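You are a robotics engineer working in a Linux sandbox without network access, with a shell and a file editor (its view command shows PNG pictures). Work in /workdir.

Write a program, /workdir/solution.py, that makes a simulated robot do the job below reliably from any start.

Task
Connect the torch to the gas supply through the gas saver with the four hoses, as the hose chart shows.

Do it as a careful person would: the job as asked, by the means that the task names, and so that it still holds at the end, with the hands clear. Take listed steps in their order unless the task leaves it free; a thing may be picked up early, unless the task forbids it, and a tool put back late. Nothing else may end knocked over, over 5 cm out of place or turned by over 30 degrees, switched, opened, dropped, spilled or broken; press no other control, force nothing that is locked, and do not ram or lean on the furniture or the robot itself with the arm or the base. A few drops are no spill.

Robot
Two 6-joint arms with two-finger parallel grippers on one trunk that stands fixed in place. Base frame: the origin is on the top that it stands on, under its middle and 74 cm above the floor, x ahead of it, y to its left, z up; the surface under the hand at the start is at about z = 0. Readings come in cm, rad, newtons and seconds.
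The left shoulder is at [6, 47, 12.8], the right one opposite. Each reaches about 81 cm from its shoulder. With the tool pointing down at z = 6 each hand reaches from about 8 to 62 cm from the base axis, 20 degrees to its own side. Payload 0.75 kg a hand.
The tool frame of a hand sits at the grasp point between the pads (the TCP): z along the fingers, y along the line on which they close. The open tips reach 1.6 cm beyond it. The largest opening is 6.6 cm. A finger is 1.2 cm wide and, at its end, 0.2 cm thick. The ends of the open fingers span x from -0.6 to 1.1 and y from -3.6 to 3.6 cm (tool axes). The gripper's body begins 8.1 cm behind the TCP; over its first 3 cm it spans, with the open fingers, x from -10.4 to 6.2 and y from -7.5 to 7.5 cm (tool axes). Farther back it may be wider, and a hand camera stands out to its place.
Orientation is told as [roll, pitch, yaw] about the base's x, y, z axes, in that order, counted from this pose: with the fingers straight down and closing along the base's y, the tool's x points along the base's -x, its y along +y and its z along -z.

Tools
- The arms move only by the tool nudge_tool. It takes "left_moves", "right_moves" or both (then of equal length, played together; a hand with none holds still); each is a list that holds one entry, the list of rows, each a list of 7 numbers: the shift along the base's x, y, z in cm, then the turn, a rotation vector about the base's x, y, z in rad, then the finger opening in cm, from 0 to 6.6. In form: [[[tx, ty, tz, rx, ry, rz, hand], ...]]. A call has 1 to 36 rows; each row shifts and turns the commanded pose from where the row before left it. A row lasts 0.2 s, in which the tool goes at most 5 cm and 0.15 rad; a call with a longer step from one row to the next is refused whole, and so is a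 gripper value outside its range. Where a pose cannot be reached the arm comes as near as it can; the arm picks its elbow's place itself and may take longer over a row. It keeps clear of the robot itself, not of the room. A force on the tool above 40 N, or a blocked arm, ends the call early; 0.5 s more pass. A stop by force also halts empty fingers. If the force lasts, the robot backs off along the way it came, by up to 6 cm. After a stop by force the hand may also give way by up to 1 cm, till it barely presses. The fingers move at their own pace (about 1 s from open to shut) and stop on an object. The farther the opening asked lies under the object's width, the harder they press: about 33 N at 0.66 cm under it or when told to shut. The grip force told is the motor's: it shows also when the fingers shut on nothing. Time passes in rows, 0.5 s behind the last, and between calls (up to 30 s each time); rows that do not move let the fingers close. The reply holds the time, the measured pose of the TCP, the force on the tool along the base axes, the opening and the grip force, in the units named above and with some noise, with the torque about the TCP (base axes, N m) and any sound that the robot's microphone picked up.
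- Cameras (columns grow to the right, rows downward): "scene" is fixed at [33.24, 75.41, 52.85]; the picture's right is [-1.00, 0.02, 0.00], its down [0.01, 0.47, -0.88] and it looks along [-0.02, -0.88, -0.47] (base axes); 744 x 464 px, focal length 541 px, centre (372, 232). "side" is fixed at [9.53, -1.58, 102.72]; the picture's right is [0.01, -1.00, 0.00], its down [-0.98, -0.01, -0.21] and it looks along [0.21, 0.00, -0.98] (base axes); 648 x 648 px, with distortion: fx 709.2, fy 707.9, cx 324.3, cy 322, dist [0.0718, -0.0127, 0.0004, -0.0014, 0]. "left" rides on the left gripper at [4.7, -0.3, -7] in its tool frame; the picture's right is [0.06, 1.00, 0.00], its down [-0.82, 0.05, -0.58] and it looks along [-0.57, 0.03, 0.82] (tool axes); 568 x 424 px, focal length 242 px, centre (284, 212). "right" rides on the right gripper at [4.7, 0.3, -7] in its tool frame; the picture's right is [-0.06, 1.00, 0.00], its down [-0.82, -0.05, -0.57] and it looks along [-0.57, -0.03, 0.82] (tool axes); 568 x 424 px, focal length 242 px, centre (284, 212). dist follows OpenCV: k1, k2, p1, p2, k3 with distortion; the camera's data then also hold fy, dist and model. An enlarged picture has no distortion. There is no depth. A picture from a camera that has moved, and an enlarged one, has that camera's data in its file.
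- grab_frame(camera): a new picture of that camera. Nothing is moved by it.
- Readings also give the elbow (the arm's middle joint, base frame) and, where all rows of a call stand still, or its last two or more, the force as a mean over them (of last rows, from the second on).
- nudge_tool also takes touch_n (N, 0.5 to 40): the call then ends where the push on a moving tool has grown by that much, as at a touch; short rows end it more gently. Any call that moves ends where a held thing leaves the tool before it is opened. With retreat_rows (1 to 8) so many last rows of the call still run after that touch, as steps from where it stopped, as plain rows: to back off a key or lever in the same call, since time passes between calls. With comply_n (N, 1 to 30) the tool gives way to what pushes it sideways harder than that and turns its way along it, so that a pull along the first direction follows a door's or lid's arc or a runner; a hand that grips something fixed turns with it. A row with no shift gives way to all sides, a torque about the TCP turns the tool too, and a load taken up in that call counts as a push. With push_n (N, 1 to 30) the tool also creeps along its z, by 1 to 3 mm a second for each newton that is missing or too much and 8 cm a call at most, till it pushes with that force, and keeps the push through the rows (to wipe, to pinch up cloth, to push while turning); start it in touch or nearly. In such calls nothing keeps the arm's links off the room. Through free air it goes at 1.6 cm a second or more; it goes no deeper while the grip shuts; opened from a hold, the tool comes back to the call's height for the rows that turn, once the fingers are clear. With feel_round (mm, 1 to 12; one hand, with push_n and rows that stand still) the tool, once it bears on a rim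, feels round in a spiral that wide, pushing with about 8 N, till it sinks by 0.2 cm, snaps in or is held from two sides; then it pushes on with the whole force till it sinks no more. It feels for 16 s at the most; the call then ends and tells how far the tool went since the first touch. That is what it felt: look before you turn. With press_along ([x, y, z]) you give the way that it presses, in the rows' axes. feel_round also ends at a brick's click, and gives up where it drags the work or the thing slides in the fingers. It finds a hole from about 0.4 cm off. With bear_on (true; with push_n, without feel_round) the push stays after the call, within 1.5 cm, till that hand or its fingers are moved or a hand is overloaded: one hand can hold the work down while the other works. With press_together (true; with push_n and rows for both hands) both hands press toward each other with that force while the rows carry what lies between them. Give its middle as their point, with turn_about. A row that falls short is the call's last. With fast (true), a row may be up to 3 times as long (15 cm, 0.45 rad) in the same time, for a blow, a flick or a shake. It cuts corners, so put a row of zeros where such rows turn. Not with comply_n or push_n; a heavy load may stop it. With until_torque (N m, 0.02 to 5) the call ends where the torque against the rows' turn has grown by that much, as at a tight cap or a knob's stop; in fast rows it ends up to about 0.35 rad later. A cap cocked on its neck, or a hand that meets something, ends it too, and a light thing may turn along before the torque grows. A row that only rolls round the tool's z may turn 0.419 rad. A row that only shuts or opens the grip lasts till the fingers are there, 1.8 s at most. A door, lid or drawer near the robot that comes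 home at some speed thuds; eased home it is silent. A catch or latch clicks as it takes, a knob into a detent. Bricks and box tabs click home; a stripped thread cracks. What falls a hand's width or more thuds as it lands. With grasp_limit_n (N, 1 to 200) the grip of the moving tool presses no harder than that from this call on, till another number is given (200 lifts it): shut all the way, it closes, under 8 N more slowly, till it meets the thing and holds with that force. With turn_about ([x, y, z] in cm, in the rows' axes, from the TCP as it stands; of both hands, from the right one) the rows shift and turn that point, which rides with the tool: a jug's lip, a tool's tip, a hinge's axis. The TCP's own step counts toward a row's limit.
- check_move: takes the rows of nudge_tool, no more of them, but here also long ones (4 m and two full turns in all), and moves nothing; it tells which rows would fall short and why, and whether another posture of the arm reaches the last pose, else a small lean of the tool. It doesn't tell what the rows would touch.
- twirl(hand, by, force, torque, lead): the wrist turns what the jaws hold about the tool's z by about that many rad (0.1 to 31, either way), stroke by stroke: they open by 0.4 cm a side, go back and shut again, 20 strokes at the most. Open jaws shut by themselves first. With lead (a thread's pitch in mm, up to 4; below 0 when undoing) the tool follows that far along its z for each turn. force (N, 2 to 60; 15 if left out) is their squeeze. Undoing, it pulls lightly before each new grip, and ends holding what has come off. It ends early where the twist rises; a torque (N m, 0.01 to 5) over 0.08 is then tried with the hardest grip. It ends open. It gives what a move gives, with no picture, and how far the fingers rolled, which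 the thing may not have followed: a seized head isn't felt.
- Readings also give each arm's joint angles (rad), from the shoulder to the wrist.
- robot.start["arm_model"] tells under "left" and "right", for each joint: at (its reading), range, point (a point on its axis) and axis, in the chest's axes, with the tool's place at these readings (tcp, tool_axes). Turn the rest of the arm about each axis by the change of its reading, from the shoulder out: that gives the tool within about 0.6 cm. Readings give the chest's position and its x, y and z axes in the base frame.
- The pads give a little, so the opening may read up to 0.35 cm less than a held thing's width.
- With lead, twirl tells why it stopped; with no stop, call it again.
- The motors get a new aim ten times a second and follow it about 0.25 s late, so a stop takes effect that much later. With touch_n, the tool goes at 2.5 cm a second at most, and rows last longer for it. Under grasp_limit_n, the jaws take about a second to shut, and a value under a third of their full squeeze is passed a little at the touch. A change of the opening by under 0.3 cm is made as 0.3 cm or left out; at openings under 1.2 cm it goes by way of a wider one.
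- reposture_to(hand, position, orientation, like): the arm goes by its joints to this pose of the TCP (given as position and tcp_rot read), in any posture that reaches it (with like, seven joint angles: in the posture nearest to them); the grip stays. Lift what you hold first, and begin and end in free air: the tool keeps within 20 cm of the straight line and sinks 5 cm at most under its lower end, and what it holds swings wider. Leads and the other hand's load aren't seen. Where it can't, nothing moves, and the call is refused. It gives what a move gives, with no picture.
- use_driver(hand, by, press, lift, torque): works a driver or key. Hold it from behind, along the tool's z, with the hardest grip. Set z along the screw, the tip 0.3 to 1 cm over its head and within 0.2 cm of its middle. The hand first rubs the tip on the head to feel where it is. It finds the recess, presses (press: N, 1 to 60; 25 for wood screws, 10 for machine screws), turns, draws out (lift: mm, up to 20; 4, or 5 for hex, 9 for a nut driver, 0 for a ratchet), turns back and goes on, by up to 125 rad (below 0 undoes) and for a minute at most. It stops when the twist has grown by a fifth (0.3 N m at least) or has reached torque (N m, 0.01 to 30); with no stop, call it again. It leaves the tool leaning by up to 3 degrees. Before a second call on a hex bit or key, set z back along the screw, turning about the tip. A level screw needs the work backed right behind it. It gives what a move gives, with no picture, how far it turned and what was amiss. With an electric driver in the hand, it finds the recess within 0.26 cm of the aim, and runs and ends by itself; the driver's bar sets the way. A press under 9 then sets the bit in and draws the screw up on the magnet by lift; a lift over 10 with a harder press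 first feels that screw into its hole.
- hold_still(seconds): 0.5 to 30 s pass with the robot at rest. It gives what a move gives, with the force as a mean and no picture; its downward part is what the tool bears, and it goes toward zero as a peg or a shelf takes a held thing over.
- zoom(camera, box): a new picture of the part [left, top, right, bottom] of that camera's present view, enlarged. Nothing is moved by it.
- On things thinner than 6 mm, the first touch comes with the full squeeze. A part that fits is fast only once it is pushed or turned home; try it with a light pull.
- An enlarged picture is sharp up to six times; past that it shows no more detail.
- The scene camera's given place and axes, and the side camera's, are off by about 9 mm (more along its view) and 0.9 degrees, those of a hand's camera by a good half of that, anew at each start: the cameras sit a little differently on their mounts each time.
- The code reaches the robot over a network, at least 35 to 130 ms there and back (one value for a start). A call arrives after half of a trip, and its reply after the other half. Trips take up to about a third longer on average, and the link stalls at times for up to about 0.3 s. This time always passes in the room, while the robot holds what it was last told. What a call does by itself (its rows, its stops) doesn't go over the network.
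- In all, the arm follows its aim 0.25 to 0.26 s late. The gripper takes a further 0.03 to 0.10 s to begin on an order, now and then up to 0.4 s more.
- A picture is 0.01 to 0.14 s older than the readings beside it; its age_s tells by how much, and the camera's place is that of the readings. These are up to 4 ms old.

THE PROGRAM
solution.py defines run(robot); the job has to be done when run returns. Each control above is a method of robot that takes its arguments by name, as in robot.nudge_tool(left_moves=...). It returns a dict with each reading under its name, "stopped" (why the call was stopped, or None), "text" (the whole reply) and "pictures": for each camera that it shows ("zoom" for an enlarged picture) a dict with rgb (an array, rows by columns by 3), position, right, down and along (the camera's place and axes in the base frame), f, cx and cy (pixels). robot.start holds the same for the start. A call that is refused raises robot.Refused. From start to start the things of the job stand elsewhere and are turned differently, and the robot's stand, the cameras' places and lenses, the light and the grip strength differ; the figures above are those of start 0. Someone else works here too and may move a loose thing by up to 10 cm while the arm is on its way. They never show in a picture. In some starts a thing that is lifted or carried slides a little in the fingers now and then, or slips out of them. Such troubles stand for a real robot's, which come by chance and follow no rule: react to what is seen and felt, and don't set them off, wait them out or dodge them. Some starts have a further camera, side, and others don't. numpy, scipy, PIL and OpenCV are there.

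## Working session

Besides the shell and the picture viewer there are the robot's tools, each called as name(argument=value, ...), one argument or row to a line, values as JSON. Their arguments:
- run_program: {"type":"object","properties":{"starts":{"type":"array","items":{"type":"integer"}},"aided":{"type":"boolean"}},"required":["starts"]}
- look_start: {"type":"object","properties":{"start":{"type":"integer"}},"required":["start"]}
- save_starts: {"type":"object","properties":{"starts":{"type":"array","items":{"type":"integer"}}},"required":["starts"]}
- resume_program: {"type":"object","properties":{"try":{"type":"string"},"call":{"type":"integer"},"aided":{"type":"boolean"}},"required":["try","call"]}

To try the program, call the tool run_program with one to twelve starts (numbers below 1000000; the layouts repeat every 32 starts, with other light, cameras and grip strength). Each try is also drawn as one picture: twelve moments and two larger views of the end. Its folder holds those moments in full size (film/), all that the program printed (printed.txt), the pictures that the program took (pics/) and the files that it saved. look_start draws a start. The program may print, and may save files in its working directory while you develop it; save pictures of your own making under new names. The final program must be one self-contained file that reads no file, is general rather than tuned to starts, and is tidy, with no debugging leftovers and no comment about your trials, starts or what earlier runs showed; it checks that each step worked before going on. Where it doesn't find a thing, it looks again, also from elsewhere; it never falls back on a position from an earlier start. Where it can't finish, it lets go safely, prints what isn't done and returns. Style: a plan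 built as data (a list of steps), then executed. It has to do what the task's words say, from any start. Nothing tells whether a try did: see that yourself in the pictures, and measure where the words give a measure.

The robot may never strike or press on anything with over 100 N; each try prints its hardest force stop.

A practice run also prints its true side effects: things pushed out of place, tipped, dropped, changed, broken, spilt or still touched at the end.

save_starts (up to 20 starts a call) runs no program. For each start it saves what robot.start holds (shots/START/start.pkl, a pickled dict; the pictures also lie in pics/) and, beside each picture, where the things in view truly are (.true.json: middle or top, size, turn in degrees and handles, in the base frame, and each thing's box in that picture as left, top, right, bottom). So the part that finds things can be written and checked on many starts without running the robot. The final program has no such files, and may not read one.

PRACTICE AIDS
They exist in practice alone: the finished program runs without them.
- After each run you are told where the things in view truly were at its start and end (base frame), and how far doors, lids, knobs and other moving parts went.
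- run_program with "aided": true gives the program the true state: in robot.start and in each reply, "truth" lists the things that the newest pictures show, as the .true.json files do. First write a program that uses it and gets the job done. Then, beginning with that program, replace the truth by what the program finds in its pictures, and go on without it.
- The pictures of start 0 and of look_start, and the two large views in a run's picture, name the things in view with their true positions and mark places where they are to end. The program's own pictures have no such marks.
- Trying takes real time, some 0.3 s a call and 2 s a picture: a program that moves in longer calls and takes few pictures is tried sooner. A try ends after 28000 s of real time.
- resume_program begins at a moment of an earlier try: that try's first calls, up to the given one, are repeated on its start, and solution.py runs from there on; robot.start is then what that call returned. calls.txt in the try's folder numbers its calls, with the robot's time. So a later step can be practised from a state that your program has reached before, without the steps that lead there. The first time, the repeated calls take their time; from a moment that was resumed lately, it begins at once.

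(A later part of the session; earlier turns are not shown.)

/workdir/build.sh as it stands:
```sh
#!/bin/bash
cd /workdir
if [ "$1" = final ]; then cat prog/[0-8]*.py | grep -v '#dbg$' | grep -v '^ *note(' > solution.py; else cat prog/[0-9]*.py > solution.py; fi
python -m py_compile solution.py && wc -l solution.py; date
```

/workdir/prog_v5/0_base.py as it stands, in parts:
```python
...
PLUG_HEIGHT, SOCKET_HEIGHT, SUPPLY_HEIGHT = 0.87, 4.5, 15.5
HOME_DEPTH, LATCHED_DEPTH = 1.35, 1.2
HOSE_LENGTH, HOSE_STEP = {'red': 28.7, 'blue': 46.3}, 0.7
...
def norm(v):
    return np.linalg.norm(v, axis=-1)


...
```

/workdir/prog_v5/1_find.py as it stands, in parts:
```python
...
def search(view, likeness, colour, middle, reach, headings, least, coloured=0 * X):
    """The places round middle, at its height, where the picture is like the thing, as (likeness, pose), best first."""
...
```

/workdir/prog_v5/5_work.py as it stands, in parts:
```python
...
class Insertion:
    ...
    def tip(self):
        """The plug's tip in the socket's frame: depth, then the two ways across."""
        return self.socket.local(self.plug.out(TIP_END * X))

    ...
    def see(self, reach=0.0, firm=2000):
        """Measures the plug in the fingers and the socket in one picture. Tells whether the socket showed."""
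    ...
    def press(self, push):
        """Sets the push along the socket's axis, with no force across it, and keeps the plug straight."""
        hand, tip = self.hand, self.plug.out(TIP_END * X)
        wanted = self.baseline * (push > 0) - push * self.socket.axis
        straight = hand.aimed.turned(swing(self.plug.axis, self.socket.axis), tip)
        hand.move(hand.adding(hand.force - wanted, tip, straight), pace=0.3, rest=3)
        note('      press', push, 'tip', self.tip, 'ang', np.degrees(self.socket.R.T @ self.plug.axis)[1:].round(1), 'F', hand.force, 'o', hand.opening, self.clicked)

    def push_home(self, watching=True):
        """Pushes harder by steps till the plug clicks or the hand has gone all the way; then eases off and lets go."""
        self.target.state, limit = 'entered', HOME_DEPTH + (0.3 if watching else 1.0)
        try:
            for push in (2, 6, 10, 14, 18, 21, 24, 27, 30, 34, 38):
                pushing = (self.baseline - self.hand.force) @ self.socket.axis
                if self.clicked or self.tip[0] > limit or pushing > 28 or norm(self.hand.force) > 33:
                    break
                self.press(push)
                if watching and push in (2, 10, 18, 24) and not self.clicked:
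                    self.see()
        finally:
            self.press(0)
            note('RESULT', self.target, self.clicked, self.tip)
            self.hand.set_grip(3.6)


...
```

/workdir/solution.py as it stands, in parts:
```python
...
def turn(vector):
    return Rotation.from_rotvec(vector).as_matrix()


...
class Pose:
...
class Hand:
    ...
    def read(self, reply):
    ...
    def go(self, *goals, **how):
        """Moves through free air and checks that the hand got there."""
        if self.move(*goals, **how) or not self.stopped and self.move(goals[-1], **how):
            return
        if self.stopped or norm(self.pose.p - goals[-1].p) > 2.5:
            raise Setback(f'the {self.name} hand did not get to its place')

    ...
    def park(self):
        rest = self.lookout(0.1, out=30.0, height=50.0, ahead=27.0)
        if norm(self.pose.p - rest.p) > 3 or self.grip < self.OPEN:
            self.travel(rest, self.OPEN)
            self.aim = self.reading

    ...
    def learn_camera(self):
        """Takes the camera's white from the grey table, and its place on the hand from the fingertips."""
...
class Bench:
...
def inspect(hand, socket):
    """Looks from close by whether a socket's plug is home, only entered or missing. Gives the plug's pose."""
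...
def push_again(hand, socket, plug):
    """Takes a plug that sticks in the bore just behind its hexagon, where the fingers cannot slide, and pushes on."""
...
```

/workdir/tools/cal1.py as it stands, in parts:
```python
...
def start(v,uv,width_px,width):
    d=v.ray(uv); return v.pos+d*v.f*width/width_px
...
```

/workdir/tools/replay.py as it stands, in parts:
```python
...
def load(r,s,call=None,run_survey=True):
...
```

View /workdir/runs/032_start42984/film.png

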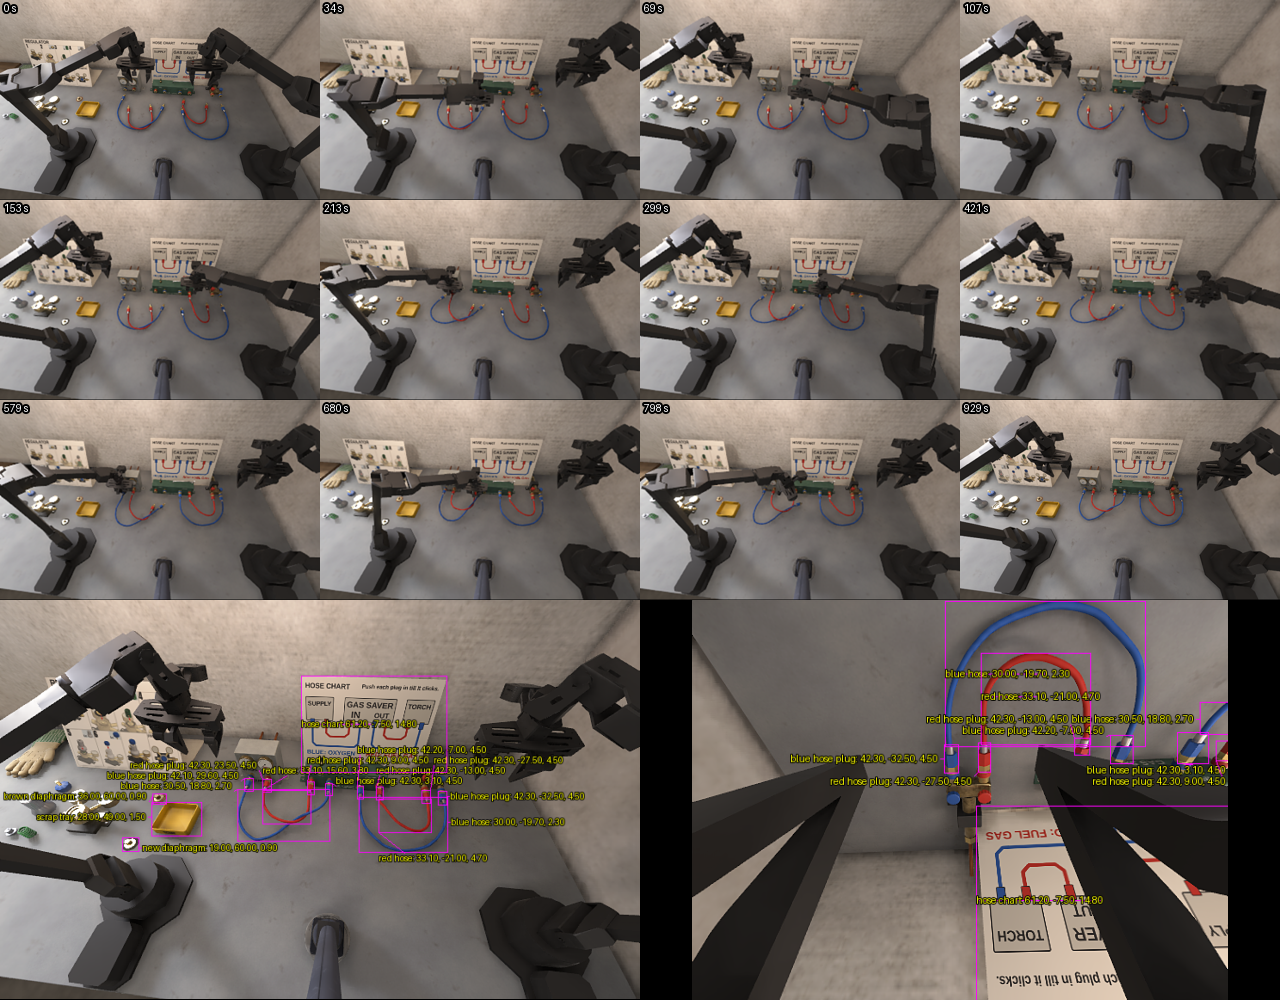

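```bash
cd /workdir && ls tools src && head -40 tools/replay.py && grep -E "askew|fingers|^\[[0-9]+\] (left|right) the" runs/032_start42984/notes.txt; tail -3 runs/032_start42984/calls.txt; grep -E "askew|fingers|^\[[0-9]+\] (left|right) the" runs/031_start29800/notes.txt; tail -3 runs/031_start29800/calls.txt; ls runs | grep -v _start | head
```

```text
src:
exp0.py
exp1.py
exp2.py
exp3.py
find.py
fit.py
kin.py
v1.py

tools:
again.py
all.py
at.py
bd.py
cal1.py
cal2.py
ed.py
elbow.py
jfit.py
lastpics.py
lib0.py
mont.py
order.py
ortho.py
replay.py
sum.sh
sv.py
t1.py
t2.py
t3.py
t4.py
t5.py
t6.py
t7.py
t8.py
t9.py
truth.py
weak_hook.py.txt
x1.py
x2.py
"""Replays surveys from saved pictures. load(run, start, nth) -> Bench with ends (views kept in bench.views)."""
import sys,pickle,os,re,glob,json
os.chdir('/tmp'); sys.path.insert(0,'/workdir')
import solution as S
from solution import *
from PIL import Image
LATEST={}
for d in sorted(glob.glob('/workdir/runs/0[12]*_start*')):
    r,s=re.findall(r'(\d+)_start(\d+)',d)[0]
    if int(r)>=19: LATEST[int(s)%32]=(int(r),int(s))
def nums(t): return np.array(list(map(float,t.split())))
def surveys(r,s):
    txt=open(f'/workdir/runs/{r:03d}_start{s}/notes.txt').read()
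    return sorted({int(k) for k in re.findall(r'\[(\d+)\]    hose (?:red|blue)',txt)})
def pic(f):
    p=json.load(open(f[:-4]+'.json')); p['rgb']=np.array(Image.open(f).convert('RGB')); return p
def load(r,s,call=None,run_survey=True):
    d=f'/workdir/runs/{r:03d}_start{s}'
    txt=open(d+'/notes.txt').read(); call=call or surveys(r,s)[0]
    class R: start=pickle.load(open('/workdir/shots/8/start.pkl','rb'))
    b=Bench([Hand(R,n) for n in('left','right')]); H={h.name:h for h in b.hands}
    calls=[l.split() for l in open(d+'/calls.txt')]
    fs=[f for f in glob.glob(d+'/pics/*.png') if '/000_' not in f]; fs.sort(key=lambda f:int(f.split('/')[-1].split('_')[0]))
    pc=[int(c[0]) for c in calls if c[3] in('zoom','grab_frame')]
    for n,v in re.findall(r'(left|right) fingers \[(.*?)\]',txt): H[n].lens=H[n].mount.shifted(-nums(v))
    for h,v in zip(b.hands,re.findall(r'askew \[(.*?)\]',txt)): h.askew=Pose(R=turn(np.radians(nums(v))))
    for n,c,p,v in re.findall(r'\] (left|right) the (red|blue) socket of the (.*?) \[(.*?)\]',txt): b.sockets[p,c].poses[H[n]]=Pose(nums(v))
    for h in b.hands: h.wall=max(h.wall,max(h.side*k.poses[h].p[1] for k in b.sockets.values() if h in k.poses)+WALL_BEYOND_ROW)
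    b.reconcile()
    for k,c,p in re.findall(r'\[(\d+)\] RESULT the (red|blue) socket of the (.*?) (?:True|False)',txt):
        if int(k)<call: b.sockets[p,c].state='home'
    b.views={}
    for h in b.hands:
        own=[i for i,c in enumerate(pc) if fs[i].endswith(h.name+'.png')]
        h.balance=130/np.median(pic(fs[own[0]])['rgb'][:140].reshape(-1,3),0)
        views=[]
        for i in [i for i in own if pc[i]<=call][-3:]:
            p=pic(fs[i]); views.append(View(p,eye_of(p).shifted(h.offset)@h.mount.inverse()@h.askew@h.lens,h.balance))
        b.views[h.name]=views
        h.travel=lambda *a,**k:None; h.park=lambda:None; h.look=partial(next,itertools.cycle(views))
[7] left fingers [0.11 0.19 0.36] 1.0
[14] right fingers [ 0.59 -0.22 -0.74] 0.98
[46] left the blue socket of the supply [43.72 30.28  4.38] [0.  0.2 1.3]
[46] left the red socket of the supply [43.74 24.42  4.48] [0.  0.7 1.3]
[46] left the red socket of the gas saver IN [43.82  9.99  4.5 ] [0.  0.4 1.2]
[46] left the blue socket of the gas saver IN [43.83  4.    4.51] [0.  0.5 1. ]
[46] left the blue socket of the gas saver OUT [43.9  -6.03  4.42] [ 0.  -0.   1.1]
[46] left the red socket of the gas saver OUT [ 44.04 -11.97   4.34] [ 0.  -0.1  1.5]
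[46] askew [ 1.94 -2.18 -1.46]
[75] right the blue socket of the torch [ 43.36 -32.38   4.6 ] [0.  0.4 0. ]
[75] right the red socket of the torch [ 43.36 -27.4    4.51] [ 0.  -0.   0.1]
[75] right the red socket of the gas saver OUT [ 43.28 -12.85   4.58] [0.  0.8 0.2]
[75] right the blue socket of the gas saver OUT [43.26 -6.82  4.62] [0.  1.1 0.2]
[75] right the blue socket of the gas saver IN [43.28  3.2   4.68] [0.  1.3 0.2]
[75] askew [ 0.87  0.34 -3.03]
618 925.3 s zoom
619 926.6 s nudge_tool
620 929.2 s nudge_tool
[7] left fingers [ 0.37 -0.69 -0.19] 1.0
[14] right fingers [ 0.13  0.72 -0.1 ] 1.0
[41] left the blue socket of the supply [43.65 30.33  4.38] [0.  0.6 1.4]
[41] left the red socket of the supply [43.73 24.43  4.45] [ 0.  -0.   1.2]
[41] left the red socket of the gas saver IN [43.77  9.99  4.5 ] [ 0.  -0.   1.4]
[41] left the blue socket of the gas saver IN [43.78  4.01  4.48] [0.  0.2 1.3]
[41] left the blue socket of the gas saver OUT [43.86 -6.02  4.41] [ 0.  -0.1  1.1]
[41] askew [ 1.05 -2.15 -2.46]
[70] right the blue socket of the torch [ 43.3  -32.37   4.59] [0.  0.5 0.2]
[70] right the red socket of the torch [ 43.33 -27.37   4.57] [ 0.   0.2 -0. ]
[70] right the red socket of the gas saver OUT [ 43.23 -12.85   4.62] [0.  1.2 0.3]
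[70] right the blue socket of the gas saver OUT [43.22 -6.84  4.61] [0.  1.4 0.3]
[70] right the blue socket of the gas saver IN [43.22  3.2   4.68] [0.  1.5 0.3]
[70] askew [ 0.6   1.05 -2.8 ]
747 1099.4 s zoom
748 1100.5 s nudge_tool
749 1103.2 s nudge_tool
```

```bash
cd /workdir && cat > tools/probe_tail.py.txt <<'E'


def real_run(robot):
    first = pickle.load(open('/workdir/shots/8/start.pkl', 'rb'))
    now, robot.start = robot.start, first
    hands = [Hand(robot, name) for name in ('left', 'right')]
    for hand in hands:
        hand.read(now)
        hand.aim = hand.reading
    bench, left = Bench(hands), hands[0]
    left.learn_camera()
    left.askew = Pose(R=turn(np.radians(ASKEW)))
    left.wall = 52
    socket = bench.sockets['supply', COL]
    socket.poses[left], socket.state = Pose(AT, turn(Z * 0.023)), 'home'
    plug = inspect(left, socket)
    plug = inspect(left, socket)
    push_again(left, socket, plug)
    inspect(left, socket)
    left.park()
    robot.hold_still(seconds=20)
    inspect(left, socket)
    left.park()
    print(open('notes.txt').read())
E
./build.sh && cat tools/probe_tail.py.txt >> solution.py && echo "ASKEW, COL, AT = [1.94,-2.18,-1.46], 'blue', [43.72,30.28,4.38]" >> solution.py
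```

```text
1483 solution.py
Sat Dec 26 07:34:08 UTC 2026
```

resume_program(
  try="032_start42984",
  call=620,
)

```text
start 42984: the program ran to its end; ended at 1006 s after 38 calls; force stops 0; side effects: none; picture: runs/033_start42984/film.png
truly, at the start (base frame, cm): blue hose middle [24.8, 19.7, 0.7]; blue hose plug middle [40.0, 30.3, 0.9], turned -98.0 degrees; blue hose plug middle [34.1, 3.5, 0.9], turned -106.0 degrees; red hose middle [22.7, 15.5, 0.8]; red hose plug middle [30.5, 24.5, 0.9], turned -76.0 degrees; red hose plug middle [32.9, 10.8, 0.9], turned -74.0 degrees; blue hose middle [22.7, -23.8, 0.5]; blue hose plug middle [32.6, -8.9, 0.9], turned -79.0 degrees; blue hose plug middle [37.5, -33.9, 0.9], turned -79.0 degrees; red hose middle [29.5, -16.3, 1.3]; red hose plug middle [40.0, -9.8, 0.9], turned -100.0 degrees; red hose plug middle [37.5, -24.1, 0.9], turned -100.0 degrees; hose chart middle [61.2, -7.5, 14.8], turned -89.0 degrees; scrap tray middle [28.0, 49.0, 1.5], turned -90.0 degrees
truly, at the end (base frame, cm): blue hose middle [30.6, 18.7, 2.7]; blue hose plug middle [42.3, 29.5, 4.5], turned -90.0 degrees; blue hose plug middle [42.3, 3.1, 4.5], turned -91.0 degrees; red hose middle [33.1, 15.6, 3.8]; red hose plug middle [42.3, 23.5, 4.5], turned -89.0 degrees; red hose plug middle [42.3, 9.0, 4.5], turned -89.0 degrees; blue hose middle [30.0, -19.7, 2.3]; blue hose plug middle [42.2, -7.0, 4.5], turned -89.0 degrees; blue hose plug middle [42.3, -32.5, 4.5], turned -90.0 degrees; red hose middle [33.1, -21.0, 4.7]; red hose plug middle [42.3, -13.0, 4.5], turned -90.0 degrees; red hose plug middle [42.3, -27.5, 4.5], turned -90.0 degrees; scrap tray middle [28.0, 49.0, 1.5], turned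 -90.0 degrees; brown diaphragm middle [36.0, 60.0, 0.9], turned -90.0 degrees; new diaphragm middle [19.0, 60.0, 0.9], turned -90.0 degrees; hose chart middle [61.2, -7.5, 14.8], turned -89.0 degrees
 pan, tilt: [0.098, 0.922]']
[14]       * 948.0 ['head pan, tilt: [0.098, 0.922]']
[15]    again 0.88 [-1.71 -0.17  3.12] [-2.7  1.1  0.7]
[16]       * 950.2 ['head pan, tilt: [0.098, 0.922]']
[17]    again 0.84 [-1.45  0.12  1.38] [-3.1  1.2 -0.3]
[18]       * 952.6 ['head pan, tilt: [0.098, 0.922]']
[19]       * 954.3 ['head pan, tilt: [0.098, 0.922]']
[19]       press 2 tip [1.22 0.17 0.03] ang [-0.3  0.1] F [-6.02  1.8   0.55] o 1.03 False
[20]       * 955.9 ['head pan, tilt: [0.098, 0.922]']
[20]       press 6 tip [1.23 0.16 0.02] ang [-0.1 -0.1] F [-8.81  1.45 -1.54] o 1.03 False
[21]       * 957.6 ['head pan, tilt: [0.098, 0.922]']
[21]       press 10 tip [1.26 0.18 0.04] ang [ 0.2 -0. ] F [-11.18  -0.15  -0.55] o 1.03 False
[22]       * 959.4 ['head pan, tilt: [0.098, 0.922]']
[22]       press 14 tip [1.37 0.2  0.1 ] ang [0.1 0.3] F [-17.51   1.64  -0.65] o 1.03 False
[23]       * 961.0 ['head pan, tilt: [0.098, 0.922]']
[23]       press 18 tip [1.38 0.18 0.1 ] ang [0.1 0.3] F [-21.89   0.82  -0.43] o 1.03 False
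[24]       * 962.7 ['head pan, tilt: [0.098, 0.922]']
[24]       press 21 tip [1.38 0.14 0.09] ang [-0.3  0.2] F [-24.9    1.34   0.45] o 0.99 False
[25]       * 964.3 ['head pan, tilt: [0.098, 0.922]']
[25]       press 24 tip [1.39 0.12 0.07] ang [-0.3 -0. ] F [-27.71   1.73   0.05] o 1.03 False
[26]       * 965.9 ['head pan, tilt: [0.098, 0.922]']
[26]       press 27 tip [1.41 0.19 0.05] ang [ 0.4 -0.2] F [-31.44   0.54  -0.09] o 1.03 False
[27]       * 970.0 ['head pan, tilt: [0.098, 0.922]']
[27]       press 0 tip [1.4  0.29 0.  ] ang [ 1.1 -0.4] F [ 3.88 -2.56  3.76] o 1.03 False
[27] RESULT the blue socket of the supply False [1.4  0.29 0.  ]
[28]       * 972.0 ['head pan, tilt: [0.098, 0.922]']
[29]       * 973.2 ['head pan, tilt: [0.098, 0.922]']
[30]       * 974.7 ['head pan, tilt: [0.098, 0.922]']
[31]    inspect the blue socket of the supply 0.79 [ 0.23 -0.02  0.03]
[31]       socket [43.58 30.06  4.31] [-0.   0.   1.3] 0.93
[31]    DEPTH 1.42 [0.02 0.   0.  ] [-0.03  0.    0.05]
[32]       * 976.1 ['head pan, tilt: [0.098, 0.922]']
[33]       * 978.5 ['head pan, tilt: [0.098, 0.922]']
[35]       * 1001.8 ['head pan, tilt: [0.098, 0.922]']
[36]    inspect the blue socket of the supply 0.79 [0.22 0.04 0.02]
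[36]       socket [43.56 30.09  4.31] [-0.   0.   1.3] 0.96
[36]    DEPTH 1.42 [0.02 0.   0.  ] [-0.    0.    0.03]
[37]       * 1003.2 ['head pan, tilt: [0.098, 0.922]']
[38]       * 1005.7 ['head pan, tilt: [0.098, 0.922]']
```

```bash
cd /workdir && python - <<'E'
import re,glob,numpy as np
first,final=[],[]
for d in sorted(glob.glob('runs/0*_start*')):
    r=int(d.split('/')[1][:3])
    if r<21 or r==33 or r==27: continue
    try: L=open(d+'/notes.txt').read().split('\n')
    except: continue
    last=None;seen={};met=None
    for l in L:
        m=re.search(r'RESULT (the .*?) (True|False)',l)
        if m: last=(m.group(1),m.group(2))
        m=re.search(r'inspect (the .*?) ([\d.]+) \[',l)
        if m: cur=m.group(1);met=float(m.group(2))
        m=re.search(r'DEPTH ([-\d.]+)',l)
        if m:
            v=float(m.group(1))
            if last and last[0]==cur:
                if last[1]=='True': first.append((v,met,d,cur)); seen[cur]=v
                last=None
            elif cur in seen: final.append((v,met,seen[cur],d,cur))
a=np.array([f[0] for f in first]); b=np.array([f[0] for f in final])
print(len(a),len(b))
bins=[0,1.1,1.2,1.25,1.28,1.3,1.32,1.34,1.36,1.38,1.4,1.42,1.44,1.46,1.5,1.6,3]
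for lo,hi in zip(bins,bins[1:]): print(lo,hi,((a>=lo)&(a<hi)).sum(),((b>=lo)&(b<hi)).sum())
print('low first');[print(f) for f in sorted(first)[:10]]
print('low final');[print(f) for f in sorted(final)[:22]]
print('high');[print(f) for f in sorted(first+final)[-12:]]
E
```

```text
600 621
0 1.1 0 3
1.1 1.2 0 2
1.2 1.25 0 0
1.25 1.28 0 3
1.28 1.3 0 2
1.3 1.32 1 2
1.32 1.34 5 8
1.34 1.36 14 19
1.36 1.38 18 31
1.38 1.4 58 71
1.4 1.42 145 185
1.42 1.44 246 224
1.44 1.46 85 38
1.46 1.5 2 2
1.5 1.6 24 30
1.6 3 2 1
low first
(1.31, 0.95, 'runs/021_start11', 'the red socket of the torch')
(1.32, 0.87, 'runs/032_start41992', 'the red socket of the gas saver IN')
(1.32, 0.92, 'runs/028_start145', 'the red socket of the torch')
(1.33, 0.76, 'runs/028_start147', 'the blue socket of the gas saver IN')
(1.33, 0.89, 'runs/031_start30792', 'the blue socket of the torch')
(1.33, 0.92, 'runs/021_start1', 'the blue socket of the torch')
(1.34, 0.77, 'runs/031_start31784', 'the blue socket of the gas saver IN')
(1.34, 0.84, 'runs/032_start44968', 'the blue socket of the gas saver IN')
(1.34, 0.86, 'runs/022_start26', 'the red socket of the gas saver OUT')
(1.34, 0.89, 'runs/021_start1', 'the red socket of the supply')
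low final
(1.05, 0.85, 1.41, 'runs/023_start12', 'the red socket of the gas saver IN')
(1.05, 0.86, 1.41, 'runs/023_start12', 'the red socket of the gas saver IN')
(1.07, 0.84, 1.41, 'runs/023_start12', 'the red socket of the gas saver IN')
(1.16, 0.85, 1.41, 'runs/023_start12', 'the red socket of the supply')
(1.16, 0.87, 1.41, 'runs/023_start12', 'the red socket of the supply')
(1.25, 0.89, 1.43, 'runs/023_start0', 'the red socket of the gas saver OUT')
(1.25, 0.89, 1.44, 'runs/031_start29800', 'the red socket of the supply')
(1.26, 0.9, 1.43, 'runs/032_start42984', 'the blue socket of the supply')
(1.28, 0.76, 1.34, 'runs/032_start44968', 'the blue socket of the gas saver IN')
(1.29, 0.9, 1.44, 'runs/031_start29800', 'the red socket of the supply')
(1.31, 0.84, 1.32, 'runs/032_start41992', 'the red socket of the gas saver IN')
(1.31, 0.96, 1.31, 'runs/021_start11', 'the red socket of the torch')
(1.32, 0.76, 1.38, 'runs/031_start17000', 'the blue socket of the gas saver IN')
(1.32, 0.86, 1.43, 'runs/031_start34754', 'the red socket of the gas saver OUT')
(1.32, 0.9, 1.33, 'runs/021_start1', 'the blue socket of the torch')
(1.32, 0.95, 1.32, 'runs/028_start145', 'the red socket of the torch')
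(1.33, 0.81, 1.33, 'runs/028_start147', 'the blue socket of the gas saver IN')
(1.33, 0.89, 1.34, 'runs/021_start1', 'the red socket of the supply')
(1.33, 0.9, 1.33, 'runs/031_start30792', 'the blue socket of the torch')
(1.33, 0.92, 1.35, 'runs/022_start22', 'the blue socket of the supply')
(1.34, 0.73, 1.34, 'runs/022_start26', 'the red socket of the gas saver OUT')
(1.34, 0.8, 1.34, 'runs/031_start31784', 'the blue socket of the gas saver IN')
highTraceback (most recent call last):
  File "<stdin>", line 27, in <module>
TypeError: '<' not supported between instances of 'float' and 'str'
```

```bash
cd /workdir && python - <<'E'
p='prog/0_base.py'
s=open(p).read()
s=s.replace('HOME_DEPTH, LATCHED_DEPTH = 1.35, 1.2','HOME_DEPTH, LATCHED_DEPTH = 1.35, 1.295')
s=s.replace('1.35, 1.295','1.35, 1.3')
open(p,'w').write(s)
p='prog/5_work.py'
s=open(p).read()
old=s[s.index("    def push_home(self"):s.index("        finally:\n            self.press(0)")]
new='''    def push_home(self, watching=True):
        """Pushes harder by steps, to one past the click or till the hand has gone all the way; eases off, lets go."""
        self.target.state, limit = 'entered', HOME_DEPTH + (0.3 if watching else 1.0)
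        try:
            for push in (2, 6, 10, 14, 18, 21, 24, 27, 30, 34, 38):
                latched, pushing = self.clicked, (self.baseline - self.hand.force) @ self.socket.axis
                if self.tip[0] > limit or pushing > 28 or norm(self.hand.force) > 33:
                    break
                self.press(push)
                if latched:
                    break
                if watching and push in (2, 10, 18, 24) and not self.clicked:
                    self.see()
'''
s=s.replace(old,new)
open(p,'w').write(s)
E
grep -n "LATCHED_DEPTH" prog/*.py; ./build.sh final; awk 'length>120' solution.py; ./build.sh; python - <<'E'
import random
random.seed(5)
lay=[12,0,2,3,5,11,18,21,26,31,1,8]
print([50016+32*31*i+l-(50016%32) for i,l in enumerate(lay)])
E
```

```text
prog/0_base.py:28:HOME_DEPTH, LATCHED_DEPTH = 1.35, 1.3
prog/5_work.py:301:            socket.state, socket.poses[hand] = 'home' if depth > LATCHED_DEPTH else 'entered', mouth
1411 solution.py
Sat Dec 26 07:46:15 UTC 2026
1485 solution.py
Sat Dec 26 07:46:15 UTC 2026
[50028, 51008, 52002, 52995, 53989, 54987, 55986, 56981, 57978, 58975, 59937, 60936]
```

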